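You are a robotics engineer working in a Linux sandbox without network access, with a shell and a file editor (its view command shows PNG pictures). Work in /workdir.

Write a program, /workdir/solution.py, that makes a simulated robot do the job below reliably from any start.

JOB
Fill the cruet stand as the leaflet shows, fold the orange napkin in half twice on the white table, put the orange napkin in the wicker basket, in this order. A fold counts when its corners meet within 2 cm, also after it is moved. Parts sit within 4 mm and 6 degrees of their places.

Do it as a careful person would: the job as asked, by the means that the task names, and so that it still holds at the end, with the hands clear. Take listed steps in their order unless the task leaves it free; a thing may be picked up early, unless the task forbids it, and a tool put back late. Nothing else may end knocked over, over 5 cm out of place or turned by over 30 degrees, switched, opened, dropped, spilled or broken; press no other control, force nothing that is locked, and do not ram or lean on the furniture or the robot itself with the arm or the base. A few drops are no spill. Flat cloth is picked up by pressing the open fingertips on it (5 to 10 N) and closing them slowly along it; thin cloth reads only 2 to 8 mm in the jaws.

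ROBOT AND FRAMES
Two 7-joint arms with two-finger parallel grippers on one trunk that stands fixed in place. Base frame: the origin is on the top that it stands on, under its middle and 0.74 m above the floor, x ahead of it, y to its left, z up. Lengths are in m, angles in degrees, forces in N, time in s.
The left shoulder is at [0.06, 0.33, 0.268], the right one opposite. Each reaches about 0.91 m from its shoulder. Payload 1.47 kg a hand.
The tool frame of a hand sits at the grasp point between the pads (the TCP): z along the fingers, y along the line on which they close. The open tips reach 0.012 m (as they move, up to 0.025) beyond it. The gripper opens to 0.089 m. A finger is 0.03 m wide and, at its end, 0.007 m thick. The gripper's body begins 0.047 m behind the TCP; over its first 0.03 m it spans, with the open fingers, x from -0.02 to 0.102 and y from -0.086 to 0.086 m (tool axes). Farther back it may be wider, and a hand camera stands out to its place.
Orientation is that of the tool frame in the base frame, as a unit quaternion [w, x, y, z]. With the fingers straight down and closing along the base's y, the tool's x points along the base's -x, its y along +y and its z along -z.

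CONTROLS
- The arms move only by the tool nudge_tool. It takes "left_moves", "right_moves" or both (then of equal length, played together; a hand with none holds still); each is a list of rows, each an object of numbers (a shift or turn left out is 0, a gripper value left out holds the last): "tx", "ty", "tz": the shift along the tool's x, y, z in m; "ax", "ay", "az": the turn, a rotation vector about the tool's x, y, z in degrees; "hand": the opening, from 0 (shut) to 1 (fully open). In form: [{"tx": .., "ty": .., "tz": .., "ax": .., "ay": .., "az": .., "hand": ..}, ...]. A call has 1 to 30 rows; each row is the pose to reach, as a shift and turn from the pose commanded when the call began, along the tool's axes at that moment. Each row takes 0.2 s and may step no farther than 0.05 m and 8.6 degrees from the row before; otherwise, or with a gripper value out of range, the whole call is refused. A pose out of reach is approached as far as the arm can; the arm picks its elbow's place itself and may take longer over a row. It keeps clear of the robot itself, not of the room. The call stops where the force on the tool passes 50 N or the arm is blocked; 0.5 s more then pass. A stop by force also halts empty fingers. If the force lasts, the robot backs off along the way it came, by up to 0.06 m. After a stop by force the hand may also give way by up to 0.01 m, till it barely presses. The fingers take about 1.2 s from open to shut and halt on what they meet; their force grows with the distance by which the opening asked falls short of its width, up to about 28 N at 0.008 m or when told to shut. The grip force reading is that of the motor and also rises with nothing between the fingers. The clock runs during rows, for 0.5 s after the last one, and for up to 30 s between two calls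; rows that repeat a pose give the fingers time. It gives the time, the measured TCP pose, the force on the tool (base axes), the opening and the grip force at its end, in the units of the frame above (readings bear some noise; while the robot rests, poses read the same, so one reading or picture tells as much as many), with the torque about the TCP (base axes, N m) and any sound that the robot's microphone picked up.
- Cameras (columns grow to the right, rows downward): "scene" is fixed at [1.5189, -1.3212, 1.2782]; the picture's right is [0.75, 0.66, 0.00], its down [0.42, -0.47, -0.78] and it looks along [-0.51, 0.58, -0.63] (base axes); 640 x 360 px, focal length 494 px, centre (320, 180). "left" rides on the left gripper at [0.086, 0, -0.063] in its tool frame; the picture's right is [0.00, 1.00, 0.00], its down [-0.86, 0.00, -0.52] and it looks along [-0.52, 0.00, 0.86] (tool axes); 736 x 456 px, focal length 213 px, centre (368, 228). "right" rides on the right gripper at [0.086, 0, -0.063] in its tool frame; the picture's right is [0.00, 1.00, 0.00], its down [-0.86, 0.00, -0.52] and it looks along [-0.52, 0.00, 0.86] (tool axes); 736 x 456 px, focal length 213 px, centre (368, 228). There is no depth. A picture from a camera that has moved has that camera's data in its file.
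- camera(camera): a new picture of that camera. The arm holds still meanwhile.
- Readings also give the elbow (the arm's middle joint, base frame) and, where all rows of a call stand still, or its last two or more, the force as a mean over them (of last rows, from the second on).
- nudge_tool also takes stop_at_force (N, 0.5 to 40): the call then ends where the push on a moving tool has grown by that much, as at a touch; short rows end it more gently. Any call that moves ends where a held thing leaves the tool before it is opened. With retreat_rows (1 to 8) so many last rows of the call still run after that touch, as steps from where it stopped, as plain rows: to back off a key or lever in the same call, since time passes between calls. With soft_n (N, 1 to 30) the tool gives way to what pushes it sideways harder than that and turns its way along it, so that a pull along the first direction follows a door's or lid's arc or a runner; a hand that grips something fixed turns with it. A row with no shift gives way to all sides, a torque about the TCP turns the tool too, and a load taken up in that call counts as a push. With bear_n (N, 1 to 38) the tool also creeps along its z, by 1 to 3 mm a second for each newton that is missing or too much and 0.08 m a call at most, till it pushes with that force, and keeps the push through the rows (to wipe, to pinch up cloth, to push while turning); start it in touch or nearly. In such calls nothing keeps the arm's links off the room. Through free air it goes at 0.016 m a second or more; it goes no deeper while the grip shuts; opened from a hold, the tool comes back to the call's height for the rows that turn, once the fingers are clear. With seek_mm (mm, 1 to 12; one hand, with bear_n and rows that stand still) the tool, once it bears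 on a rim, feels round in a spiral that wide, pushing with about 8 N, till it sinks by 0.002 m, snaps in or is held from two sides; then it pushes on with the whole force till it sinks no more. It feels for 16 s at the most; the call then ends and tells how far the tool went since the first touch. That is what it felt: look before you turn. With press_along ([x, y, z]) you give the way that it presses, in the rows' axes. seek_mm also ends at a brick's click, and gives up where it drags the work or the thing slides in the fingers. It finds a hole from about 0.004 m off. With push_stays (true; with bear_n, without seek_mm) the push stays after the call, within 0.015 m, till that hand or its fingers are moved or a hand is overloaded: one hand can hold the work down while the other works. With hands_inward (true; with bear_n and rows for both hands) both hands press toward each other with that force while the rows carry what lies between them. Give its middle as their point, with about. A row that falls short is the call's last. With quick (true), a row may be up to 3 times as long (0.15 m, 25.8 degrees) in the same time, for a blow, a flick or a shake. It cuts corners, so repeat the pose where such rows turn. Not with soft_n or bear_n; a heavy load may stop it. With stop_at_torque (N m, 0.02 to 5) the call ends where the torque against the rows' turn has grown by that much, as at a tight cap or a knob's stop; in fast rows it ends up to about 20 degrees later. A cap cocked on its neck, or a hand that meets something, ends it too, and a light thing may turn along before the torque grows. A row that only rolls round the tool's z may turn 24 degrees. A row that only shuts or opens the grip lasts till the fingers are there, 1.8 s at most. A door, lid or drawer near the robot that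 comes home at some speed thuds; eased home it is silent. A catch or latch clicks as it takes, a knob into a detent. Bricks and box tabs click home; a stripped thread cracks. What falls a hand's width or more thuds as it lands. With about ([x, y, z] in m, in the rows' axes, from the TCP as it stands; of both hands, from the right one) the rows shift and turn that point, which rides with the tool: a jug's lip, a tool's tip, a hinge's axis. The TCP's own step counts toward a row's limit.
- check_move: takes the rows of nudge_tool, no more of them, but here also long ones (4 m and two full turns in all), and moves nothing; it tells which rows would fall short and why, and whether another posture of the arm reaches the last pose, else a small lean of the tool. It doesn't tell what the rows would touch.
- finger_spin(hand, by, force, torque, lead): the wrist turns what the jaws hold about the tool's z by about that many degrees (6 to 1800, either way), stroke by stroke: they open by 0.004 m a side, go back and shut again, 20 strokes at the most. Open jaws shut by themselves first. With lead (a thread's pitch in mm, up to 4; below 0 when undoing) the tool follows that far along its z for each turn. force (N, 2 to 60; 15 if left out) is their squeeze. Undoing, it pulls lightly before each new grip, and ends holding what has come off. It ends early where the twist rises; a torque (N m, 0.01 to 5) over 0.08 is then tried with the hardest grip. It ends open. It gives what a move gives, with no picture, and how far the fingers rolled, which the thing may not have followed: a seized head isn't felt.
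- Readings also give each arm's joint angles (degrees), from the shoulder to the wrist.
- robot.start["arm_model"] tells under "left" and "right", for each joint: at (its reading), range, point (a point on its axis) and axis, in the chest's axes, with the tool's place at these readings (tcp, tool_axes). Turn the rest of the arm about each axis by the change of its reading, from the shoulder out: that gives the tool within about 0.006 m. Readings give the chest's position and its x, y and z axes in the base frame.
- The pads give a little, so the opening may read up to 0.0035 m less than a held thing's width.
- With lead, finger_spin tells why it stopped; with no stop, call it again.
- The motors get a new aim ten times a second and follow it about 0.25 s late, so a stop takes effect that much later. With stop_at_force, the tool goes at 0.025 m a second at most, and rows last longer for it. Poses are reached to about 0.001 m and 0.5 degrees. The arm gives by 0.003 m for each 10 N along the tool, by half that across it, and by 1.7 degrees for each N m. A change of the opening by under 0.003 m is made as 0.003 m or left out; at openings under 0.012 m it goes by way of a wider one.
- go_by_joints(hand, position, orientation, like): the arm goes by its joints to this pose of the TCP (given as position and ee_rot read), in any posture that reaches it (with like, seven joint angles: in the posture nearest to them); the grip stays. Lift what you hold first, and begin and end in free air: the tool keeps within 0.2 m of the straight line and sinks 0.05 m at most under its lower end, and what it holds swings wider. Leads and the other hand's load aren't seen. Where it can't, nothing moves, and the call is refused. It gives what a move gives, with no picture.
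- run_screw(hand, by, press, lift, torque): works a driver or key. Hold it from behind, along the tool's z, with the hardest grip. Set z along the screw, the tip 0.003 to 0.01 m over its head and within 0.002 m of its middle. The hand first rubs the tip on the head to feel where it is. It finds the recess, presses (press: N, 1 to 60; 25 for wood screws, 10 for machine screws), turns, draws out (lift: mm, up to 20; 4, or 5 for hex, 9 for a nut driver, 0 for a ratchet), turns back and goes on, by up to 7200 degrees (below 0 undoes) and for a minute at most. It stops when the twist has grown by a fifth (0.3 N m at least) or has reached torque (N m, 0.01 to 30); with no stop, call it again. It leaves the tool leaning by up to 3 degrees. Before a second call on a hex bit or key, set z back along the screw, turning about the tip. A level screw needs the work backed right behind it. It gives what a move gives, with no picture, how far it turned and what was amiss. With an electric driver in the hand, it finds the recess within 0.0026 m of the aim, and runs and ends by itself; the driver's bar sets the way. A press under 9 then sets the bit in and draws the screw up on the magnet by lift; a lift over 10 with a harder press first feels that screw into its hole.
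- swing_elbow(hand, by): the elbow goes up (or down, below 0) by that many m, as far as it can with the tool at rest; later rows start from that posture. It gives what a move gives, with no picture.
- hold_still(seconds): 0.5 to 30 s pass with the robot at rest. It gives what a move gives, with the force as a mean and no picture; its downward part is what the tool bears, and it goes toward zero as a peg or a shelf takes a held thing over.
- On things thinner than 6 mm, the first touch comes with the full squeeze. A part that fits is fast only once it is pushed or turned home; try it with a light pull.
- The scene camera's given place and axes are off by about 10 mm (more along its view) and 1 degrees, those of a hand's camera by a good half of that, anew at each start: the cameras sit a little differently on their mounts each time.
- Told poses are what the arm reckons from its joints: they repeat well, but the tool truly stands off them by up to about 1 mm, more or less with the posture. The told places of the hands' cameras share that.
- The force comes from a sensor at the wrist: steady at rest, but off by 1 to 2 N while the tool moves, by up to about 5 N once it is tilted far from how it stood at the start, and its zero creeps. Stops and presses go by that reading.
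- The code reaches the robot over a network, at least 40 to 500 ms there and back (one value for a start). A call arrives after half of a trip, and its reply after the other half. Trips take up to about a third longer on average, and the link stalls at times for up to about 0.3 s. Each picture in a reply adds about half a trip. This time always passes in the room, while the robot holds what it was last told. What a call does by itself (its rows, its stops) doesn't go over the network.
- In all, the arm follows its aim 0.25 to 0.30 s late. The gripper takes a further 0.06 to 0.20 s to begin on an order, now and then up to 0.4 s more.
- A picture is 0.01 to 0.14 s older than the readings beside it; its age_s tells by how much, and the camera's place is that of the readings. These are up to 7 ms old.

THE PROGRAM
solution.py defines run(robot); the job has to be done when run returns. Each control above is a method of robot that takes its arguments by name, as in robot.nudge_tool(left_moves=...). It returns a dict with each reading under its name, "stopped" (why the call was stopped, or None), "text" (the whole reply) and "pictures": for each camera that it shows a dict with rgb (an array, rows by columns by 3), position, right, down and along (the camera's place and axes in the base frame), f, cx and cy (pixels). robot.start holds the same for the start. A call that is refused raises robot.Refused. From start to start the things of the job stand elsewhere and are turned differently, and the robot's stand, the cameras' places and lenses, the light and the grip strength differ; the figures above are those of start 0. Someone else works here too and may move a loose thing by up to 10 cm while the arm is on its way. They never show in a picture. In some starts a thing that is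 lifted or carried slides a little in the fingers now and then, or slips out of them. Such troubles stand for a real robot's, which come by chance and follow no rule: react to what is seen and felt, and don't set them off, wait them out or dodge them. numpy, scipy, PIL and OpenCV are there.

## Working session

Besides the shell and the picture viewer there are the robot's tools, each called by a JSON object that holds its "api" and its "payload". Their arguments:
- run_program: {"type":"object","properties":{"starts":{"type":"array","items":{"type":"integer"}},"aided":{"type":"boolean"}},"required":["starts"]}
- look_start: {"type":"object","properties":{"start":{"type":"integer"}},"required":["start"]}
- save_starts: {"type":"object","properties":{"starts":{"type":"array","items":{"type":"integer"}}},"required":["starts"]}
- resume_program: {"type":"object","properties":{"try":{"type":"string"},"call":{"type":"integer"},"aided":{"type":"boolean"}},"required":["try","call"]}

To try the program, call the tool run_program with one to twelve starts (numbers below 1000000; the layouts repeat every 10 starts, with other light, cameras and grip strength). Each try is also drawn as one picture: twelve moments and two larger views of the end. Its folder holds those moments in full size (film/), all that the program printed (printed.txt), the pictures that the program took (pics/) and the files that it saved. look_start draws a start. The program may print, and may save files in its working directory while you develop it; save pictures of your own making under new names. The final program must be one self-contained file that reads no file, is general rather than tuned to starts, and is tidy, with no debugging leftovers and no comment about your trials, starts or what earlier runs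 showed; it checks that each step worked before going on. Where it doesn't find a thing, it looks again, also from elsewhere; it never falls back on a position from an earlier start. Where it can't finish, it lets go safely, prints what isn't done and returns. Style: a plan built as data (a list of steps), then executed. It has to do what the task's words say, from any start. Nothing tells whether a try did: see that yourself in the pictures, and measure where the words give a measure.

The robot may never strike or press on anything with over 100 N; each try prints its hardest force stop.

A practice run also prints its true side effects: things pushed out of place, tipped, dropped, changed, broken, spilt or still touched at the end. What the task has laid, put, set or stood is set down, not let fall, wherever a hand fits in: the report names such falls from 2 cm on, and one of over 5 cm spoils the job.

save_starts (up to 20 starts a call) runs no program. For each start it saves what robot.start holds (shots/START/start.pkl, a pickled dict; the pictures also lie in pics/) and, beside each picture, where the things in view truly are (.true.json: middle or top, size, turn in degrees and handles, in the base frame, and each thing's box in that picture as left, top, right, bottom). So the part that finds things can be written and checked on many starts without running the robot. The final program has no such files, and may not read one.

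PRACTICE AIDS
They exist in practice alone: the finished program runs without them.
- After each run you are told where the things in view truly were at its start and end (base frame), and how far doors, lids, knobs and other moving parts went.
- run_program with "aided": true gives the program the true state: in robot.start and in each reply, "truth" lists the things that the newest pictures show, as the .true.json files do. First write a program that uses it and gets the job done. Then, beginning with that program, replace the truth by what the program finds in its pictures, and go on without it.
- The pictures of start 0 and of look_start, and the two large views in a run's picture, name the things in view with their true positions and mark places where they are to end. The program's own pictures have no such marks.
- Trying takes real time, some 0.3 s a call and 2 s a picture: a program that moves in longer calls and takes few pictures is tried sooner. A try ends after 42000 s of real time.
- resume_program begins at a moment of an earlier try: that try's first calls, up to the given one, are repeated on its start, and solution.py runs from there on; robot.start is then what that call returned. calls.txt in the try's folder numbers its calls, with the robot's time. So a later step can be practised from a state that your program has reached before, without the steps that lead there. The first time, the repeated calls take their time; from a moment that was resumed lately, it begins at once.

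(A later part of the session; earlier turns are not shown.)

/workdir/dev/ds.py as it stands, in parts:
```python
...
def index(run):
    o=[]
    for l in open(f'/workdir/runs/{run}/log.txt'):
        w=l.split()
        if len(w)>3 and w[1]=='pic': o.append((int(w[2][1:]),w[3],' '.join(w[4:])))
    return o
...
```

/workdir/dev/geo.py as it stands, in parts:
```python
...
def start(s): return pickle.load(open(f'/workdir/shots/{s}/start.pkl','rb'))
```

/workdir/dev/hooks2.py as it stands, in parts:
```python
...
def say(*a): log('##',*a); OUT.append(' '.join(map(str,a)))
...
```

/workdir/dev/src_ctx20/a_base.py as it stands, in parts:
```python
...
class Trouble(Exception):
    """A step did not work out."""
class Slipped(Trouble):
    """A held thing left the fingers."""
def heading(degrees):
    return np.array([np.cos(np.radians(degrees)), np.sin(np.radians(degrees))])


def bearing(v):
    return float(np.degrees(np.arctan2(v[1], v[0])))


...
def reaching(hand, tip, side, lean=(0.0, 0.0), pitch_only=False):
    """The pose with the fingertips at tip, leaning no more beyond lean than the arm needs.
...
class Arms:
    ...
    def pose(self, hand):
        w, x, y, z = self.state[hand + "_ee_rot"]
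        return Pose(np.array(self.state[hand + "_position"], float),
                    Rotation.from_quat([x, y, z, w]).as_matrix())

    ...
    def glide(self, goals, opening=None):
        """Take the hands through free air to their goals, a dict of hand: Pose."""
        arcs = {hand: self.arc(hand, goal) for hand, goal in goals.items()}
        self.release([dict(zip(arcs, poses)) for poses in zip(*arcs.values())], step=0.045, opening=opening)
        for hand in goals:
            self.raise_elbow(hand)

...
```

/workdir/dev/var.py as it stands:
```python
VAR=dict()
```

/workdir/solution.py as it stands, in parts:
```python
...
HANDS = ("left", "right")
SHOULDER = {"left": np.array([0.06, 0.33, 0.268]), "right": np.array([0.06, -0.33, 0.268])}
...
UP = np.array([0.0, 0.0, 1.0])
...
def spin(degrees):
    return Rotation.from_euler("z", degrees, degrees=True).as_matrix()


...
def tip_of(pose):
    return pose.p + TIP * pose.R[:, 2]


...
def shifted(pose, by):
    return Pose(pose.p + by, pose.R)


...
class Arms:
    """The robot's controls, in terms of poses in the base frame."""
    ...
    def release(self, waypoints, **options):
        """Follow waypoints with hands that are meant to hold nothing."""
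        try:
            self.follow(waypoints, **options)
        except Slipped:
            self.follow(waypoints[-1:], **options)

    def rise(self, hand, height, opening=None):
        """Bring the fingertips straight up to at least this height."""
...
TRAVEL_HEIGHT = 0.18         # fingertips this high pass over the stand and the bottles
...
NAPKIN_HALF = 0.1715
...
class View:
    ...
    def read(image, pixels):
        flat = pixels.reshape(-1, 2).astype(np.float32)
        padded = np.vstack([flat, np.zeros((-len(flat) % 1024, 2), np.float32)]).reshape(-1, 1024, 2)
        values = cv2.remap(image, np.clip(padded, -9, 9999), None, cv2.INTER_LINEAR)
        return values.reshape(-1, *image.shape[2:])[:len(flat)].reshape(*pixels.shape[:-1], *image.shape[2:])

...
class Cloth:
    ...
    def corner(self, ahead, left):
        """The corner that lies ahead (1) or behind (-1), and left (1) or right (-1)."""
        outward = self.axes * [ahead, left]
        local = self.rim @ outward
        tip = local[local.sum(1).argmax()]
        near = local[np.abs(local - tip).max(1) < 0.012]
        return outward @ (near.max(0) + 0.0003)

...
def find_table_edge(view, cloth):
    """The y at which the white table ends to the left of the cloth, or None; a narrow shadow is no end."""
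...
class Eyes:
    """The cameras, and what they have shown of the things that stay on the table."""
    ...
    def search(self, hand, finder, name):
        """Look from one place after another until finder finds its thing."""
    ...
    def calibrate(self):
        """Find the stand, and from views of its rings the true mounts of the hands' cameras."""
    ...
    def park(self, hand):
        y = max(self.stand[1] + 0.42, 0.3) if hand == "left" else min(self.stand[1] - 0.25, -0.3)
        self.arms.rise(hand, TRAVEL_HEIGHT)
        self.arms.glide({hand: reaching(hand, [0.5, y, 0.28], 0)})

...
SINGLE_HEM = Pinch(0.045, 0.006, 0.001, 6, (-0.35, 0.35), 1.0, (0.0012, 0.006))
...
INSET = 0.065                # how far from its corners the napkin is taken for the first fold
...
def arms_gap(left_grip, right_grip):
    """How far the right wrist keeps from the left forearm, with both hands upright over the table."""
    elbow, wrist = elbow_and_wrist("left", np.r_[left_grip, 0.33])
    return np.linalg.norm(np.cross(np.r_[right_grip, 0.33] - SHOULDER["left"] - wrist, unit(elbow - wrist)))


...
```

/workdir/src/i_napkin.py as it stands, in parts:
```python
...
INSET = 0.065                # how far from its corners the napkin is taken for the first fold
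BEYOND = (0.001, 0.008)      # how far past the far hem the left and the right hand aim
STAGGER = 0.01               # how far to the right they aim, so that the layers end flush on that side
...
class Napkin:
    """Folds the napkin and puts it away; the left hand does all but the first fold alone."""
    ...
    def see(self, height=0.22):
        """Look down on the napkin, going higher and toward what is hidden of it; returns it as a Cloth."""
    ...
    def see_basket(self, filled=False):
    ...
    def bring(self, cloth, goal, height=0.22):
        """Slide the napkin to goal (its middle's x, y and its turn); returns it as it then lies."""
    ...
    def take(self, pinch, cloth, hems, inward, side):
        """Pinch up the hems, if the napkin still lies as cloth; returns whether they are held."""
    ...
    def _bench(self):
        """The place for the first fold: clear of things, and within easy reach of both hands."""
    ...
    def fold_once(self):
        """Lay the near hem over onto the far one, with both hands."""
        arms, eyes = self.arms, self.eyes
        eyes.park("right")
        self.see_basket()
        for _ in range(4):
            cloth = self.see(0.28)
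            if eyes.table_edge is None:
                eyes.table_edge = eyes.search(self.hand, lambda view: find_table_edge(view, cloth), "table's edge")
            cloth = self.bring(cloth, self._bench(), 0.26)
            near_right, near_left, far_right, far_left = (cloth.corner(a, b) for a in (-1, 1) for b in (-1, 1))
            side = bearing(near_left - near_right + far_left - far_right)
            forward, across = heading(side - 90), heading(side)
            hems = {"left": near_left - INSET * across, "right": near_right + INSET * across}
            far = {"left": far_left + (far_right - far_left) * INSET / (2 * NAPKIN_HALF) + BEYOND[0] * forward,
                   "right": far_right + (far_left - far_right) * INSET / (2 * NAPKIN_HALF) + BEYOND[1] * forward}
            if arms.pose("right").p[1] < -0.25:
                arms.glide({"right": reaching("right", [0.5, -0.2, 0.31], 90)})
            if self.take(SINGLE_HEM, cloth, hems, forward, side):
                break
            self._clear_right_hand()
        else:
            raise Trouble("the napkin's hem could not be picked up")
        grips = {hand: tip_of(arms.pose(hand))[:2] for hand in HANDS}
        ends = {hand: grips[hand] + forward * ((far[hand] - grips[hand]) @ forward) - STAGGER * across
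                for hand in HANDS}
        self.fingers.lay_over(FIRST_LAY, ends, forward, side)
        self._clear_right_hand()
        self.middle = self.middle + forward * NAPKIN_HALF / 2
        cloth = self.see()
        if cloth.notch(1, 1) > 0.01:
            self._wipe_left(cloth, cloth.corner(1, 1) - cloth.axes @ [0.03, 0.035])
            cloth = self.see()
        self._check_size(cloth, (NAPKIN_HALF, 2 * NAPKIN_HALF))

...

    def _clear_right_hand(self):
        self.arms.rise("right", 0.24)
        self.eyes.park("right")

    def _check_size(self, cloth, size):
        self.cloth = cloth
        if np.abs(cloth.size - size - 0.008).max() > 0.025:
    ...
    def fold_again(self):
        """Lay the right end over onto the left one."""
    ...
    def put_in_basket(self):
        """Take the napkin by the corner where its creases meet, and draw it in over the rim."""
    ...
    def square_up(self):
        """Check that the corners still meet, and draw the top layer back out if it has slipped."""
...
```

```bash
cd /workdir; cat src/a_base.py; cat dev/e56.py; cat dev/e57.py; cat dev/e54.py
```

```text
"""Fill the cruet stand as the leaflet shows, fold the napkin in half twice and put it in the basket.

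The plan is at the end of the file. Lengths are in m and angles in degrees, in the base frame.
"""
import itertools
from collections import namedtuple

import cv2
import numpy as np
from scipy import ndimage
from scipy.optimize import differential_evolution, least_squares
from scipy.spatial import KDTree
from scipy.spatial.transform import Rotation

# ------------------------------------------------------------------ the robot

HANDS = ("left", "right")
SHOULDER = {"left": np.array([0.06, 0.33, 0.268]), "right": np.array([0.06, -0.33, 0.268])}
FULL_OPENING, FINGER_WIDTH, FINGER_END = 0.089, 0.03, 0.007
TIP = 0.025                  # how far nearly shut fingertips reach beyond the TCP
WRIST_BACK, WRIST_SIDE = 0.247, 0.076
UPPER_ARM, FOREARM = 0.2977, 0.3511
LEAST_RISE = 15.0            # the upper arms rise this much, to pass over things
OVER_LEAFLET = 26.5          # and the right one, seen from the side, this much
JUST_OVER_LEAFLET = 23.5
UP = np.array([0.0, 0.0, 1.0])
MOUNT_SPREAD = np.array([0.005] * 3 + [0.008] * 3)   # how far a hand camera may sit off its told place

Pose = namedtuple("Pose", "p R")


class Trouble(Exception):
    """A step did not work out."""


class Slipped(Trouble):
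    """A held thing left the fingers."""


def heading(degrees):
    return np.array([np.cos(np.radians(degrees)), np.sin(np.radians(degrees))])


def bearing(v):
    return float(np.degrees(np.arctan2(v[1], v[0])))


def wrap(degrees):
    return (degrees + 180.0) % 360.0 - 180.0


def unit(v):
    return v / (np.linalg.norm(v, axis=-1, keepdims=True) + 1e-12)


def spin(degrees):
    return Rotation.from_euler("z", degrees, degrees=True).as_matrix()


def tip_over(lean):
    """The turn that tips the vertical toward the level vector lean (its length in degrees)."""
    return Rotation.from_rotvec([-lean[1], lean[0], 0.0], degrees=True).as_matrix()


def attitude(camera_side, lean=(0.0, 0.0)):
    """Fingers down, the camera toward the bearing camera_side, the wrist leaning by lean."""
    return tip_over(lean) @ spin(camera_side) @ np.diag([1.0, -1.0, -1.0])


def lean_of(axis):
    """The lean of an upward axis, as tip_over takes it."""
    return unit(axis[:2]) * np.degrees(np.arccos(np.clip(axis[2], -1, 1)))


def side_and_lean(R):
    lean = lean_of(-R[:, 2])
    return bearing(tip_over(lean).T @ R[:, 0]), lean


def at_tip(point, R):
    return Pose(np.asarray(point, float) - TIP * R[:, 2], R)


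def tip_of(pose):
    return pose.p + TIP * pose.R[:, 2]


def lowest(pose):
    """The height of the fingertips' lowest edge."""
    return tip_of(pose)[2] - FINGER_WIDTH / 2 * abs(pose.R[2, 0])


def shifted(pose, by):
    return Pose(pose.p + by, pose.R)


def elbow_and_wrist(hand, flange, axis=UP):
    """Where the arm's joints are, from its shoulder and with the elbow up, for a hand along axis behind flange."""
    flange = flange - SHOULDER[hand]
    wrist = flange - WRIST_SIDE * unit(flange - (flange @ axis) * axis)
    d = np.linalg.norm(wrist)
    cosine = (UPPER_ARM ** 2 + d ** 2 - FOREARM ** 2) / (2 * UPPER_ARM * d)
    rise = np.arccos(np.clip(cosine, -1, 1)) + np.arcsin(wrist[2] / d)
    return UPPER_ARM * np.r_[np.cos(rise) * unit(wrist[:2]), np.sin(rise)], wrist


def within_reach(hand, pose, over=OVER_LEAFLET):
    """Whether the arm holds the pose with its upper arm rising enough, and not folded tight."""
    elbow, wrist = elbow_and_wrist(hand, pose.p - WRIST_BACK * pose.R[:, 2], pose.R[:, 2])
    return (0.17 < np.linalg.norm(wrist) < 0.635 and np.degrees(np.arcsin(elbow[2] / UPPER_ARM)) >= LEAST_RISE
            and (hand == "left" or bearing(elbow[[0, 2]]) >= over))


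def reaching(hand, tip, side, lean=(0.0, 0.0), pitch_only=False):
    """The pose with the fingertips at tip, leaning no more beyond lean than the arm needs.

    With pitch_only the line between the fingertips keeps its slope.
    """
    tip = np.asarray(tip, float)
    home = (SHOULDER[hand] - tip)[:2]
    far = np.linalg.norm(home) > 0.45
    way = unit(home) * (1 if far else -1)
    if pitch_only:
        way = heading(side) * np.sign(heading(side) @ way if far else heading(side)[1] * SHOULDER[hand][1])
    for over, more in itertools.product((OVER_LEAFLET, JUST_OVER_LEAFLET), range(0, 46, 2)):
        pose = at_tip(tip, attitude(side, lean + way * more))
        room = np.linalg.norm((pose.p - WRIST_BACK * pose.R[:, 2] - SHOULDER[hand])[:2])
        if within_reach(hand, pose, over) and room > (0.245 if tip[2] < 0.2 else 0.2):
            return shifted(pose, UP * FINGER_WIDTH / 2 * abs(pose.R[2, 0]))
    raise Trouble(f"the {hand} hand cannot reach {tip.round(2)}")


def between(a, b, count):
    turn = Rotation.from_matrix(a.R.T @ b.R).as_rotvec()
    return [Pose(a.p + (b.p - a.p) * k / count,
                 a.R @ Rotation.from_rotvec(turn * k / count).as_matrix())
            for k in range(1, count + 1)]


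def rows_needed(a, b, step):
    angle = np.degrees(Rotation.from_matrix(a.R.T @ b.R).magnitude())
    return max(1, int(np.ceil(max(np.linalg.norm(b.p - a.p) / step, angle / 8.0))))


class Arms:
    """The robot's controls, in terms of poses in the base frame."""

    def __init__(self, robot):
        self.robot = robot
        self.state = dict(robot.start)

    def call(self, control, **arguments):
        try:
            reply = getattr(self.robot, control)(**arguments)
        except self.robot.Refused as refusal:
            raise Trouble(f"{control} was refused: {refusal}")
        self.state.update(reply)
        return reply

    def pose(self, hand):
        w, x, y, z = self.state[hand + "_ee_rot"]
        return Pose(np.array(self.state[hand + "_position"], float),
                    Rotation.from_quat([x, y, z, w]).as_matrix())

    def opening(self, hand):
        return self.state[hand + "_opening"]

    def settle(self, hand, **options):
        """Stand still for a moment; returns the force and the torque on the tool."""
        self.call("nudge_tool", **{hand + "_moves": [{}] * 4}, **options)
        return self.wrench(hand)

    def wrench(self, hand):
        return np.array([self.state[hand + "_wrist_force"], self.state[hand + "_torque"]], float)

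    def _row(self, hand, goal, opening):
        now = self.pose(hand)
        shift = now.R.T @ (goal.p - now.p)
        turn = Rotation.from_matrix(now.R.T @ goal.R).as_rotvec(degrees=True)
        row = dict(zip(("tx", "ty", "tz", "ax", "ay", "az"), map(float, (*shift, *turn))))
        if opening is not None:
            row["hand"] = min(1.0, opening / FULL_OPENING)
        return row

    def follow(self, waypoints, step=0.04, opening=None, **options):
        """Lead the hands together through waypoints, each a dict of hand: Pose.

        Returns whether a touch that was asked for (stop_at_force) ended the move.
        """
        last = {hand: self.pose(hand) for hand in waypoints[0]}
        path = []
        for waypoint in waypoints:
            count = max(rows_needed(last[h], waypoint[h], step) for h in last)
            legs = {h: between(last[h], waypoint[h], count) for h in last}
            path += [{h: legs[h][k] for h in last} for k in range(count)]
            last = waypoint
        for part in np.array_split(np.arange(len(path)), -(-len(path) // 20)):
            moves = {h + "_moves": [self._row(h, path[k][h], opening) for k in part] for h in last}
            stopped = self.call("nudge_tool", **moves, **options)["stopped"]
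            if stopped and "left the tool" in stopped:
                raise Slipped(stopped)
            if stopped and "as was asked" in stopped:
                return True
            if stopped:
                raise Trouble(stopped)
        for hand, goal in last.items():
            if np.linalg.norm(self.pose(hand).p - goal.p) > 0.015:
                raise Trouble(f"the {hand} hand fell short of its goal")
        return False

    def move(self, hand, *poses, **options):
        return self.follow([{hand: pose} for pose in poses], **options)

    def arc(self, hand, goal, count=8):
        """Poses from here to goal that turn the hand the way round that its wrist joint allows."""
        now = self.pose(hand)
        (side0, lean0), (side1, lean1) = side_and_lean(now.R), side_and_lean(goal.R)
        out0, out1 = (bearing(pose.p - SHOULDER[hand]) for pose in (now, goal))
        joint = self.state[hand + "_joint angles"][6] * (1 if hand == "left" else -1)
        rough = wrap(side1 - out1) - joint + out1 - out0
        turn = rough + wrap(side1 - side0 - rough)
        return [Pose(now.p + (goal.p - now.p) * t, attitude(side0 + turn * t, lean0 + (lean1 - lean0) * t))
                for t in np.arange(1, count + 1) / count]

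    def glide(self, goals, opening=None):
        """Take the hands through free air to their goals, a dict of hand: Pose."""
        arcs = {hand: self.arc(hand, goal) for hand, goal in goals.items()}
        self.release([dict(zip(arcs, poses)) for poses in zip(*arcs.values())], step=0.045, opening=opening)
        for hand in goals:
            self.raise_elbow(hand)

    def release(self, waypoints, **options):
        """Follow waypoints with hands that are meant to hold nothing."""
        try:
            self.follow(waypoints, **options)
        except Slipped:
            self.follow(waypoints[-1:], **options)

    def rise(self, hand, height, opening=None):
        """Bring the fingertips straight up to at least this height."""
        now = self.pose(hand)
        tip = tip_of(now)
        if tip[2] < height - 0.005:
            top = shifted(now, UP * (height - tip[2]))
            if not within_reach(hand, top):
                top = reaching(hand, tip_of(top), *side_and_lean(now.R))
            first = shifted(now, UP * min(0.05, height - tip[2]))
            self.release([{hand: first}, {hand: top}], step=0.025, opening=opening)

    def grip(self, hands, opening):
        row = {"hand": min(1.0, opening / FULL_OPENING)}
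        self.call("nudge_tool", **{hand + "_moves": [row] for hand in hands})

    def raise_elbow(self, hand):
        """Swing the elbow back up if it has wandered to one side."""
        elbow = np.array(self.state[hand + "_elbow"]) - SHOULDER[hand]
        pose = self.pose(hand)
        out = unit((pose.p - WRIST_BACK * pose.R[:, 2] - SHOULDER[hand])[:2])
        if abs(out[0] * elbow[1] - out[1] * elbow[0]) > 0.25 * abs(elbow[2]):
            self.call("swing_elbow", hand=hand, by=0.15)


# ------------------------------------------------------------------ the things

# A kind's outline lists (height, radius); hoops are its level edges: height, radius and the angle round
# from the front to which they show; paint is the span of heights that bears its colour; cap is the
# height, radius and colour of a circle on its top. It is held at the height grasp, or at waist if it has fallen.
Kind = namedtuple("Kind", "outline hoops paint cap radius height grasp grasp_width waist")
METAL, WOOD = (0.5, 0.5, 0.5), (0.35, 0.26, 0.19)
BOTTLE = Kind(((0.01, 0.0225), (0.062, 0.0225), (0.086, 0.0095), (0.1, 0.0092)),
              ((0.1, 0.0105, 80), (0.108, 0.0105, 150)),
              (0.035, 0.08), (0.109, 0.008, METAL), 0.0225, 0.128, 0.102, 0.021, 0.043)
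SHAKER = Kind(((0.015, 0.016), (0.059, 0.016)), ((0.051, 0.016, 75), (0.0595, 0.016, 140)),
              (0.024, 0.046), (0.062, 0.012, METAL), 0.016, 0.066, 0.045, 0.032, 0.036)
CUP = Kind(((0.01, 0.016), (0.045, 0.016)), ((0.045, 0.016, 125), (0.045, 0.0125, 50)),
           (0.02, 0.04), (0.06, 0.007, WOOD), 0.016, 0.066, 0.039, 0.032, 0.031)
Cruet = namedtuple("Cruet", "name kind colour ring")
PAD = 0.013                  # the grasp height of a cruet lies this far beyond the TCP

# The stand in its own frame: x from the handle toward the small rings.
BOARD_HALF, BOARD_TOP, RING_TOP = np.array([0.0678, 0.1097]), 0.012, 0.0317
RINGS = ([(-0.0236, 0.072 * k, 0.0252) for k in (-1, 0, 1)]
         + [(0.0424, 0.056 * k, 0.0187) for k in (-1.5, -0.5, 0.5, 1.5)])
HANDLE = np.array([(-0.063, y, z) for y, z in ((-0.036, 0.012), (-0.036, 0.143), (-0.03, 0.155), (-0.018, 0.16),
                                               (0.018, 0.16), (0.03, 0.155), (0.036, 0.143), (0.036, 0.012))])

# What the leaflet shows, in its order; colours are red, green and blue as shares of the table's white.
LEAFLET = [Cruet("oil bottle", BOTTLE, (0.58, 0.5, 0.02), 0),
           Cruet("green sauce bottle", BOTTLE, (0.18, 0.4, 0.1), 1),
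           Cruet("vinegar bottle", BOTTLE, (0.36, 0.08, 0.09), 2),
           Cruet("salt shaker", SHAKER, (0.68, 0.68, 0.7), 3),
           Cruet("pepper shaker", SHAKER, (0.18, 0.16, 0.14), 4),
           Cruet("paprika shaker", SHAKER, (0.55, 0.19, 0.05), 5),
           Cruet("toothpick holder", CUP, (0.15, 0.22, 0.46), 6)]
TRAY_FLOOR, TRAY_RIM = 0.004, 0.012
TRAVEL_HEIGHT = 0.18         # fingertips this high pass over the stand and the bottles
BASKET_HALF, BASKET_RIM = np.array([0.12, 0.12]), 0.038
NAPKIN_HALF = 0.1715
WORK_AREA = (0.2, 0.86, -0.72, 0.78)

def run(robot):
    arms=Arms(robot); eyes=Eyes(arms); eyes.mounts['left'][:]=np.array(VAR['mount'])/1000; eyes.mounts['right'][:]=np.array(VAR['rmount'])/1000
    eyes.table_edge=VAR['edge']; eyes.stand=np.array(VAR['stand']); eyes.basket=np.array(VAR['basket'])
    N=Napkin(arms,eyes); N.middle=np.array([.396,.375]); N.facing=-20; eyes.park=lambda h,p=eyes.park,first=[1]: first.pop() if first else p(h)
    exec(VAR.get('pre',''),globals())
    try: N.fold_once()
    except Trouble as e: say(e)
    except Exception: print(traceback.format_exc()[-900:])
    print(*OUT)

def run(robot):
    arms=Arms(robot); home={h:arms.pose(h) for h in HANDS}
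    print({h:(arms.state[h+'_joint angles'],arms.state[h+'_elbow']) for h in HANDS})
    side=side_and_lean(home['right'].R)[0]; W=heading(side); U=heading(side-90)
    def goal(h,z,shift=(0,0),lean=0):
        s,l=side_and_lean(home[h].R)
        return at_tip(np.r_[tip_of(home[h])[:2]+shift,z],attitude(s,l+W*lean))
    V={'base':({},{}),'R-W6':({},dict(shift=-W*.006)),'R+U6':({},dict(shift=U*.006)),'L+W6':(dict(shift=W*.006),{}),
       'Rlean2':({},dict(lean=-2)),'Llean2':(dict(lean=2),{}),'both+x6':(dict(shift=(.006,0)),dict(shift=(.006,0))),'both-y6':(dict(shift=(0,-.006)),dict(shift=(0,-.006))),'base2':({},{})}
    for name,(l,r) in V.items():
        try:
            G=lambda z:{'left':goal('left',z,**l),'right':goal('right',z,**r)}
            arms.follow([G(.075)],step=.02)
            c=robot.check_move(**{h+'_moves':[arms._row(h,G(z)[h],None) for z in (.06,.045,.03,.012)] for h in HANDS})
            if name in('base','Rlean2'): print(c['text'][:400])
            arms.follow([G(.012)],step=.006); print(name,'ok')
        except Trouble as e: print(name,str(e)[:70],[round(float(tip_of(arms.pose(h))[2]),3) for h in HANDS])

LAG_LEFT_ALONE=VAR['lag']
def run(robot):
    arms=Arms(robot); eyes=Eyes(arms); N=Napkin(arms,eyes)
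    try:
        eyes.calibrate(); N.fold_once(); N.fold_again(); N.put_in_basket(); N.square_up()
    except Trouble as e: say(e)
    except Exception: print(traceback.format_exc()[-900:])
    print(*OUT)
```

```bash
cd /workdir; cat runs/101_start134/printed.txt; tail -8 runs/101_start134/calls.txt | cut -c1-260; cat dev/hooks2.py | head -120
```

```text
Could not fold the napkin in half: stopped in row 1 (left hand): the arm was blocked (arm near the other arm); the commanded pose is now the measured one
Not done: fold the napkin in half; fold the napkin in half again; put the napkin in the basket; leave the napkin's corners together
182 303.5 s nudge_tool
183 305.6 s nudge_tool
184 305.6 s camera
185 306.0 s camera
186 307.7 s nudge_tool
187 308.6 s nudge_tool
188 310.2 s nudge_tool
189 311.8 s nudge_tool


# ---- development hooks (never part of the final program)
import pickle, sys, time, json, traceback
LOG=open('log.txt','w',buffering=1)
def log(*a): print(*a,file=LOG)
TRUTH={}; NPIC=[0]; NCALL=[0]; IX=[]; OUT=[]
_SKIP={'_logged','call','follow','move','look','release','<module>','run','wrapped','look_from','<genexpr>','<listcomp>','_run','grip'}
def TAG():
    f=sys._getframe(1); n=[]
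    while f and f.f_code.co_name!='run':
        if f.f_code.co_name not in _SKIP: n.append(f.f_code.co_name+(':'+f.f_locals['cruet'].name.split()[0] if f.f_code.co_name=='put_in_stand' else ''))
        f=f.f_back
    return '/'.join(n[::-1])
_call=Arms.call
def _logged(self,control,**a):
    r=_call(self,control,**a); NCALL[0]+=1
    for t in r.get('truth') or []: TRUTH[t['name']]=t
    if control=='camera':
        p=dict(r['pictures'][a['camera']]); n=f"v{NPIC[0]:03d}"; NPIC[0]+=1
        p['png']=cv2.imencode('.png',p.pop('rgb'))[1]
        pickle.dump({'pic':p,'cam':a['camera'],'tag':TAG(),'truth':r.get('truth'),'mount':EYES[0].mounts[a['camera']].copy() if EYES else None,'st':{k:v for k,v in self.state.items() if k.startswith(('left_','right_','time'))}},open(n+'.pkl','wb'))
        log(NCALL[0],'pic',n,a['camera'],TAG())
    else:
        hs=[h for h in HANDS if h+'_moves' in a or a.get('hand')==h]
        log(NCALL[0],f"{self.state['time_s']:.1f}",TAG(),control[:5] if control[0]!='n' else '',{k:v for k,v in a.items() if 'moves' not in k} or '',*[f"{h[0].upper()}{len(a.get(h+'_moves',[]))} {self.state[h+'_position']} F{self.state[h+'_wrist_force']} M{self.state[h+'_torque']} o{self.state[h+'_opening']} g{self.state[h+'_finger_force']} J{self.state[h+'_joint angles']}" for h in hs],r['stopped'] or '',{k:v for k,v in r.items() if 'sound' in k} or '')
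    return r
Arms.call=_logged
EYES=[]
def after(cls,name):
    def deco(fn):
        old=getattr(cls,name)
        def wrapped(self,*a,**k):
            try: r=old(self,*a,**k)
            except Trouble as e: log('## TROUBLE',name,e); fn(self,e,*a,**k); raise
            try: fn(self,r,*a,**k)
            except Exception as e: log('## HOOKERR',name,repr(e))
            return r
        setattr(cls,name,wrapped)
    return deco
_f=lambda v: '(%d,%d,%d)'%tuple(np.round(1000*v)) if len(v)>2 and abs(v[2])>0.006 else '(%d,%d)'%tuple(np.round(1000*np.asarray(v[:2])))
def say(*a): log('##',*a); OUT.append(' '.join(map(str,a)))
def tr(name): return next((t for n,t in TRUTH.items() if name in n),None)
@after(Eyes,'__init__')
def _(s,r,*a): EYES.append(s)
@after(Eyes,'calibrate')
def _(s,r):
    t=tr('cruet stand'); log('## mounts',{k:(v*1000).round(1).tolist() for k,v in s.mounts.items()},s.stand,t and _f(s.stand[:2]-t['centre'][:2]))
@after(Cruets,'_pick')
def _(s,r,c):
    t=tr(c.name)
    if r is None or isinstance(r,Trouble): say(c.name[:5],'pick:',r)
    elif t: log('## pick',c.name,_f(r.foot[:2]-t['centre'][:2]),round(r.foot[2],3),'lean',side_and_lean(r.grasp.R)[1].round())
@after(Cruets,'_seat')
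def _(s,r,c,hold):
    n=NCALL[0]-SEAT[0]
    if n>3: say(c.name[:5],'rim x%d'%((n-3)//5),'' if r is True else r)
SEAT=[0]
@after(Cruets,'_bring_to_stand')
def _(s,r,c,*a):
    SEAT[0]=NCALL[0]; t=tr('cruet stand')
    if r is not True and r is not np.True_: say(c.name[:5],'carry:',r)
    elif t: log('## stand',_f(s.eyes.stand[:2]-t['centre'][:2]),round(s.eyes.stand[2]-t['yaw']+90,1),'held',_f(np.array(tr(c.name)['centre'][:2])-ring_of(c,s.eyes.stand,0.06)[:2]),tr(c.name)['tilt'])
@after(Cruets,'_set_down')
def _(s,r,c,*a): say(c.name[:5],'setdown')
@after(Eyes,'find_stand_again')
def _(s,r,*a): say('again',r or '',s.stand.round(4))
@after(Cruets,'_leave')
def _(s,r,c):
    if r is not True: say(c.name[:5],'leave:',r)
def own():
    t=tr('orange napkin')
    if not t: return None
    C=np.array(t['own_corners'])
    if not IX: IX.extend(int(np.argmax((C-C.mean(0))[:,:2]@np.array(d))) for d in [(-1,-1),(-1,1),(1,-1),(1,1)])
    return C[IX]
@after(Napkin,'see')
def _(s,r,*a):
    n=own()
    if n is not None and not isinstance(r,Trouble): log('## see',r.middle.round(3),round(r.turn,1),r.size.round(3),[_f(r.corner(x,y)-n[np.argmin(np.linalg.norm(n[:,:2]-r.corner(x,y),axis=1)),:2]) for x in (-1,1) for y in (-1,1)],'edge',s.eyes.table_edge,'own',n.tolist())
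@after(Napkin,'_bench')
def _(s,r): log('## bench',r)
@after(Fingers,'pinch')
def _(s,r,p,at,inward): say('o',*['%.1f'%(1000*s.arms.opening(h)) for h in at(0.03)],'' if r is True else 'BAD')
@after(Napkin,'fold_once')
def _(s,r):
    n=own()
    if n is not None and s.cloth: say('F1 R',_f((n[0]-n[2])@spin(s.cloth.turn)),'L',_f((n[1]-n[3])@spin(s.cloth.turn)),'|')
def tell(name):
    n=own()
    if n is not None: n=n[[2,0,1,3]]; say(name,*[_f(v-n[0]) for v in n[1:]],'MAX',int(1000*max(np.linalg.norm(a-b) for a in n for b in n)),'z',int(1000*tr('orange napkin')['top_z']),'|')
@after(Napkin,'fold_again')
def _(s,r): tell('F2')
B0=[None]
@after(Napkin,'_take_corner')
def _(s,r): t=TRUTH.get('wicker basket'); B0[0]=t and np.array(t['centre'][:2])
@after(Napkin,'_draw_in')
def _(s,r):
    t=TRUTH.get('wicker basket')
    if t and B0[0] is not None and np.linalg.norm(t['centre'][:2]-B0[0])>.003: say('SHOVE',_f(t['centre'][:2]-B0[0]))
@after(Napkin,'put_in_basket')
def _(s,r): tell('BASKET')
_run=run
def run(robot):
    try: _run(robot)
    except Exception: print(traceback.format_exc()[-900:])
    print(*OUT)
@after(Napkin,'_even_end')
def _(s,r):
    if NWIPE[0]: tell('EVEN x%d'%NWIPE[0])
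NWIPE=[0]
@after(Fingers,'smooth_out')
def _(s,r,*a):
    if '_even_end' in TAG(): NWIPE[0]+=1; tell('PLEAT')
_lag=top_layer_lag
def top_layer_lag(v,c):
    r=_lag(v,c); say('lag %.0f'%(1000*r)); 
    if NDRAW[0]: tell('DRAWN')
    return r
NDRAW=[0]
```

```bash
cd /workdir; cat > dev/t90.py <<'E'
import sys; sys.path.insert(0,'/workdir')
from solution import *
c=np.array([.396,.375]); 
for turn in (-20,):
    h=NAPKIN_HALF
    for d in (0,.004,.008,.012):
        l,r=c+np.array([(0.019-h,h-INSET+d),(0.019-h,INSET-h)])@spin(turn)[:2,:2].T
        l2,r2=c+np.array([(0.019-h,h-INSET),(0.019-h,INSET-h-d)])@spin(turn)[:2,:2].T
        print(d,round(arms_gap(l,r),4),round(arms_gap(l2,r2),4),np.linalg.norm(l-SHOULDER['left'][:2]).round(3))
E
python dev/t90.py; cat src/f_eyes.py
```

```text
0 0.1272 0.1272 0.302
0.004 0.1295 0.1301 0.306
0.008 0.1318 0.1331 0.309
0.012 0.1341 0.136 0.313


# ------------------------------------------------------------------ looking

LOOKOUTS = {"left": ((0.55, 0.25), (0.55, 0.5), (0.6, 0.1), (0.42, 0.3)),
            "right": ((0.62, -0.4), (0.6, -0.2), (0.62, -0.55))}
# From where the stand is looked at to calibrate a camera: offsets from its middle, and the camera's side.
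# The turns show how the camera is shifted and tipped; the views from far apart show how it is rolled.
STATIONS = {"left": (((0, 0.03), 90), ((0.03, -0.04), 0), ((0, 0), -90), ((0.03, 0.17), 0)),
            "right": (((0, 0), 90), ((0.03, 0.06), 0), ((0, -0.03), -90), ((0.03, -0.16), 0))}


class Eyes:
    """The cameras, and what they have shown of the things that stay on the table."""

    def __init__(self, arms):
        self.arms = arms
        self.mounts = {camera: np.zeros(6) for camera in ("scene", *HANDS)}
        self.stand = self.basket = self.table_edge = None

    def look(self, camera):
        picture = self.arms.call("camera", camera=camera)["pictures"][camera]
        if camera == "scene":
            return View(picture, self.mounts[camera])
        return View(picture, self.mounts[camera], self.arms.pose(camera), self.arms.opening(camera))

    def look_from(self, hand, tip, side, lean=20):
        """Look with the fingertips at tip and the camera toward side; the lean turns the view straight down."""
        self.arms.rise(hand, min(tip[2], TRAVEL_HEIGHT))
        self.arms.glide({hand: reaching(hand, tip, side, -lean * heading(side))}, FULL_OPENING)
        return self.look(hand)

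    def look_down(self, hand, spot, height):
        side = float(np.clip(bearing(np.asarray(spot) - SHOULDER[hand][:2]), -30, 30))
        return self.look_from(hand, [*(spot - 0.04 * heading(side)), height], side)

    def search(self, hand, finder, name):
        """Look from one place after another until finder finds its thing."""
        views = itertools.chain(map(self.look, (hand, "scene")),
                                (self.look_down(hand, np.array(spot), 0.31) for spot in LOOKOUTS[hand]))
        for view in views:
            found = finder(view)
            if found is not None:
                return found
        raise Trouble(f"the {name} is nowhere to be seen")

    def calibrate(self):
        """Find the stand, and from views of its rings the true mounts of the hands' cameras."""
        arms = self.arms
        arms.follow([{hand: Pose(np.r_[arms.pose(hand).p[:2], 0.36], arms.pose(hand).R) for hand in HANDS}])
        right = arms.pose("right")
        arms.move("right", Pose(np.r_[0.5, right.p[1:]], right.R))
        self.stand = self.search("left", spot_stand, "cruet stand")
        self.park("left")
        self._calibrate("right", known=False)
        self._calibrate("left", known=True)

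    def _calibrate(self, hand, known):
        for attempt in range(3):
            self.mounts[hand][:] = 0
            views = [self.look_from(hand, [*(self.stand[:2] + offset), 0.21 + 0.015 * attempt], side)
                     for offset, side in STATIONS[hand]]
            place = fit_mount(views, self.stand if known else None)
            if place is not None:
                self.stand = place
                return self.park(hand)
            self.stand, known = self.search(hand, spot_stand, "cruet stand"), False
        raise Trouble(f"the {hand} camera does not show the stand's rings clearly")

    def park(self, hand):
        y = max(self.stand[1] + 0.42, 0.3) if hand == "left" else min(self.stand[1] - 0.25, -0.3)
        self.arms.rise(hand, TRAVEL_HEIGHT)
        self.arms.glide({hand: reaching(hand, [0.5, y, 0.28], 0)})

    def stand_stays(self, view, seated):
        """Whether the stand shows where it stood; a slight shift is taken note of."""
        place = fit_stand(view, self.stand, seated)
        shift = np.inf if place is None else np.linalg.norm(place[:2] - self.stand[:2])
        if 0.0025 < shift < 0.005:
            self.stand = place
        return shift < 0.005

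    def find_stand_again(self, hand, seated):
        """Find the stand by its rings or, once the bottles hide those, by the outer two bottles."""
        def finder(view):
            if len(seated) < 3:
                return spot_stand(view)
            (first, sure), (last, surer) = (find_cruet([view], cruet, self.stand, 0.2, BOARD_TOP)
                                            for cruet in (LEAFLET[0], LEAFLET[2]))
            turn = wrap(bearing(last - first) - 90)
            middle = (first + last)[:2] / 2 - RINGS[1][0] * heading(turn)
            return np.r_[middle, turn] if min(sure, surer) > SURE else None

        for height in (0.2, 0.22, 0.19, 0.25):
            before = self.stand
            view = self.look_from(hand, [before[0] + 0.04, before[1], height], 0, 10)
            rough = finder(view)
            self.stand = self.search(hand, finder, "cruet stand") if rough is None else rough
            place = fit_stand(view, self.stand, seated)
            if place is not None and np.linalg.norm(place[:2] - before[:2]) < 0.02:
                self.stand = place
                return
        raise Trouble("the stand does not show clearly")


def detour(start, goal, clearance, enough):
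    """A place to go by, so that the way from start to goal keeps clear of things; places may hold a turn."""
    share = np.linspace(0, 1, 11)[:, None]
    enough = min(enough, clearance(start), clearance(goal))

    def cost(via):
        room = min(map(clearance, np.vstack([start + (via - start) * share, via + (goal - via) * share])))
        length = np.linalg.norm((via - start)[:2]) + np.linalg.norm((goal - via)[:2])
        return length - 20 * min(room, enough) + 0.004 * np.linalg.norm(via - (start + goal) / 2)

    choices = [middle + np.arange(-0.15, 0.16, 0.03) for middle in (start + goal)[:2] / 2]
    choices += [np.linspace(first, last, 3) for first, last in zip(start[2:], goal[2:])]
    return min(map(np.array, itertools.product(*choices)), key=cost)
```

```bash
cd /workdir; cmp solution.py dev/sol_101.py && echo "solution = sol_101"; rm -rf dev/src_ctx21; cp -r src dev/src_ctx21
python - <<'E'
import re
p='src/a_base.py'; s=open(p).read()
s=s.replace('''class Slipped(Trouble):
    """A held thing left the fingers."""
''','''class Slipped(Trouble):
    """A held thing left the fingers."""


class Crowded(Trouble):
    """One arm was in the other's way."""
''')
s=s.replace('''                raise Slipped(stopped)
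            if stopped and "as was asked" in stopped:
''','''                raise Slipped(stopped)
            if stopped and "near the other arm" in stopped:
                raise Crowded(stopped)
            if stopped and "as was asked" in stopped:
''')
open(p,'w').write(s)
p='src/i_napkin.py'; s=open(p).read()
s=s.replace('''BEYOND = (0.001, 0.008) ''','''ARMS_APART = 0.132           # if the arms would come nearer than this, the left hand takes it nearer its corner
BEYOND = (0.001, 0.008) ''')
old=s[s.index('        self.see_basket()\n        for _ in range(4):\n            cloth = self.see(0.28)'):s.index('        else:\n            raise Trouble("the napkin\'s hem could not be picked up")')]
new='''        self.see_basket()
        wider = 0.0
        for _ in range(4):
            cloth = self.see(0.28)
            if eyes.table_edge is None:
                eyes.table_edge = eyes.search(self.hand, lambda view: find_table_edge(view, cloth), "table's edge")
            cloth = self.bring(cloth, self._bench(), 0.26)
            near_right, near_left, far_right, far_left = (cloth.corner(a, b) for a in (-1, 1) for b in (-1, 1))
            side = bearing(near_left - near_right + far_left - far_right)
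            forward, across = heading(side - 90), heading(side)
            hems = {"left": near_left - INSET * across, "right": near_right + INSET * across}
            gap = arms_gap(hems["left"] + 0.019 * forward, hems["right"] + 0.019 * forward)
            hems["left"] += across * (np.clip(1.7 * (ARMS_APART - gap), 0, 0.01) + wider)
            far = {"left": far_left + (far_right - far_left) * INSET / (2 * NAPKIN_HALF) + BEYOND[0] * forward,
                   "right": far_right + (far_left - far_right) * INSET / (2 * NAPKIN_HALF) + BEYOND[1] * forward}
            if arms.pose("right").p[1] < -0.25:
                arms.glide({"right": reaching("right", [0.5, -0.2, 0.31], 90)})
            try:
                if self.take(SINGLE_HEM, cloth, hems, forward, side):
                    break
            except Crowded:
                wider += 0.008
            self._clear_right_hand()
'''
s=s.replace(old,new)
open(p,'w').write(s)
E
diff -r dev/src_ctx21 src; dev/build.sh; awk 'length>120' solution.py
grep -h "## bench" runs/098_*/log.txt runs/091_*/log.txt 2>/dev/null | head -30
```

```text
solution = sol_101
diff -r dev/src_ctx21/a_base.py src/a_base.py
39a40,43
> class Crowded(Trouble):
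>     """One arm was in the other's way."""
> 
> 
201a206,207
>             if stopped and "near the other arm" in stopped:
>                 raise Crowded(stopped)
diff -r dev/src_ctx21/i_napkin.py src/i_napkin.py
5a6
> ARMS_APART = 0.132           # if the arms would come nearer than this, the left hand takes it nearer its corner
153a155
>         wider = 0.0
162a165,166
>             gap = arms_gap(hems["left"] + 0.019 * forward, hems["right"] + 0.019 * forward)
>             hems["left"] += across * (np.clip(1.7 * (ARMS_APART - gap), 0, 0.01) + wider)
167,168c171,175
<             if self.take(SINGLE_HEM, cloth, hems, forward, side):
<                 break
---
>             try:
>                 if self.take(SINGLE_HEM, cloth, hems, forward, side):
>                     break
>             except Crowded:
>                 wider += 0.008
## bench [  0.39095523   0.2608169  -25.21812191]
## bench [  0.40218173   0.32646114 -27.77530123]
## bench [  0.40741038   0.15316435 -25.56052487]
## bench [  0.39450117   0.40347167 -15.38875897]
## bench [  0.3992196    0.37343611 -20.67794508]
## bench [  0.38513132   0.27783099 -26.43100415]
## bench [  0.3950839    0.25568309 -25.46596536]
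## bench [  0.39784576   0.24851407 -24.33702637]
## bench [  0.39738157   0.13693431 -28.29110172]
## bench [  0.41300763   0.18319022 -24.38225824]
## bench [  0.39489693   0.40239266 -15.48450755]
## bench [  0.39909666   0.37338716 -20.63137325]
## bench [  0.40067654   0.24708199 -25.0672874 ]
## bench [  0.402618     0.32726767 -28.10888219]
## bench [  0.41034083   0.18049125 -25.07820873]
## bench [  0.39438888   0.40360026 -15.35465516]
## bench [  0.39976731   0.37147106 -20.79933422]
## bench [  0.38731089   0.27878745 -27.44834724]
## bench [  0.39249678   0.25630172 -26.53175271]
## bench [  0.39647724   0.25342281 -24.73142675]
## bench [  0.39767752   0.13024125 -28.17387733]
## bench [  0.41190083   0.18213029 -24.83385114]
```

```bash
cd /workdir; cat dev/e51.py; cat dev/keys.py | cut -c1-200 | head -20; sed -n '165,190p' runs/101_start134/calls.txt
```

```text
import os,re
Cruets.survey=lambda s:None; Cruets.put_in_stand=lambda s,c:None
_m=re.search(r'start(\d+)',os.getcwd()); START=int(_m.group(1)) if _m else 0
_run2=run
def run(robot):
    k=START if _m else int(robot.start['left_position'][0]*1e4)
    exec(VAR[k//10%len(VAR)],globals()); _run2(robot)
KEYS={0: [1.5189, -1.3212, 1.2782], 1: [0.9404, -0.6714, 1.1221], 2: [1.0626, -0.7783, 1.0618], 3: [1.0503, 0.8657, 1.0641], 4: [1.0118, -0.5262, 1.098], 5: [0.9328, -0.9006, 0.9283], 6: [1.2064, 0.84
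def which(robot):
    p=robot.start['pictures']['scene']['position']
    for k,v in KEYS.items():
        if np.abs(np.array(v)-p).max()<1e-3: return k
165 271.7 s camera
166 274.1 s nudge_tool
167 274.1 s camera
168 274.3 s camera
169 276.7 s nudge_tool
170 276.8 s camera
171 279.9 s nudge_tool
172 281.5 s nudge_tool
173 282.9 s nudge_tool
174 284.3 s nudge_tool
175 287.9 s nudge_tool
176 289.7 s nudge_tool
177 291.5 s nudge_tool
178 292.7 s nudge_tool
179 294.9 s nudge_tool
180 295.0 s camera
181 298.9 s nudge_tool
182 303.5 s nudge_tool
183 305.6 s nudge_tool
184 305.6 s camera
185 306.0 s camera
186 307.7 s nudge_tool
187 308.6 s nudge_tool
188 310.2 s nudge_tool
189 311.8 s nudge_tool
```

```bash
cd /workdir; python - <<'E'
p='src/i_napkin.py'; s=open(p).read()
s=s.replace('''            if arms.pose("right").p[1] < -0.25:
                arms.glide({"right": reaching("right", [0.5, -0.2, 0.31], 90)})
            try:
                if self.take(SINGLE_HEM, cloth, hems, forward, side):
                    break
            except Crowded:
                wider += 0.008
            self._clear_right_hand()
''','''            arms.glide({"right": reaching("right", RIGHT_WAITS, 90)})
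            try:
                if self.take(SINGLE_HEM, cloth, hems, forward, side):
                    break
            except Crowded:
                wider += 0.008
            self._back_off()
''')
s=s.replace('''        self._clear_right_hand()
        self.middle = self.middle + forward * NAPKIN_HALF / 2
        cloth = self.see()
''','''        arms.rise("right", 0.24)
        eyes.park("right")
        self.middle = self.middle + forward * NAPKIN_HALF / 2
        cloth = self.see()
''')
s=s.replace('''    def _clear_right_hand(self):
        self.arms.rise("right", 0.24)
        self.eyes.park("right")
''','''    def _back_off(self):
        """Take the hands away from the near hem; they go together, since the left arm arches over the right one."""
        arms = self.arms
        arms.release([{hand: shifted(arms.pose(hand), UP * (TRAVEL_HEIGHT - tip_of(arms.pose(hand))[2]))
                       for hand in HANDS}], step=0.025)
        arms.glide({"left": reaching("left", np.r_[self.middle, 0.26], 0), "right": reaching("right", RIGHT_WAITS, 90)})
        self.eyes.park("right")
''')
s=s.replace('''BEYOND = (0.001, 0.008) ''','''RIGHT_WAITS = (0.5, -0.2, 0.31)   # from where the right hand comes over to the napkin
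BEYOND = (0.001, 0.008) ''')
open(p,'w').write(s)
E
cat > dev/e58.py <<'E'

import os,re
_m=re.search(r'start(\d+)',os.getcwd()); START=int(_m.group(1)) if _m else 0
_take=Napkin.take; FIRST=[1]
def take(s,p,c,hems,inward,side):
    if p is SINGLE_HEM:
        if FIRST and START//10%2==1: FIRST.pop(); hems['left']=hems['left']-heading(side)*VAR['push']; say('staged')
        say('gap %.4f'%arms_gap(hems['left']+.019*inward,hems['right']+.019*inward))
    try: return _take(s,p,c,hems,inward,side)
    except Trouble as e: say(type(e).__name__); raise
Napkin.take=take
def run(robot):
    arms=Arms(robot); eyes=Eyes(arms); N=Napkin(arms,eyes)
    try:
        eyes.calibrate(); N.fold_once(); N.fold_again(); N.put_in_basket(); N.square_up()
    except Trouble as e: say(e)
    except Exception: print(traceback.format_exc()[-900:])
    print(START,*OUT)
E
dev/build.sh; awk 'length>120' solution.py; dev/v.sh e58 "dict(push=.022)"
```

```text
(no output)
```

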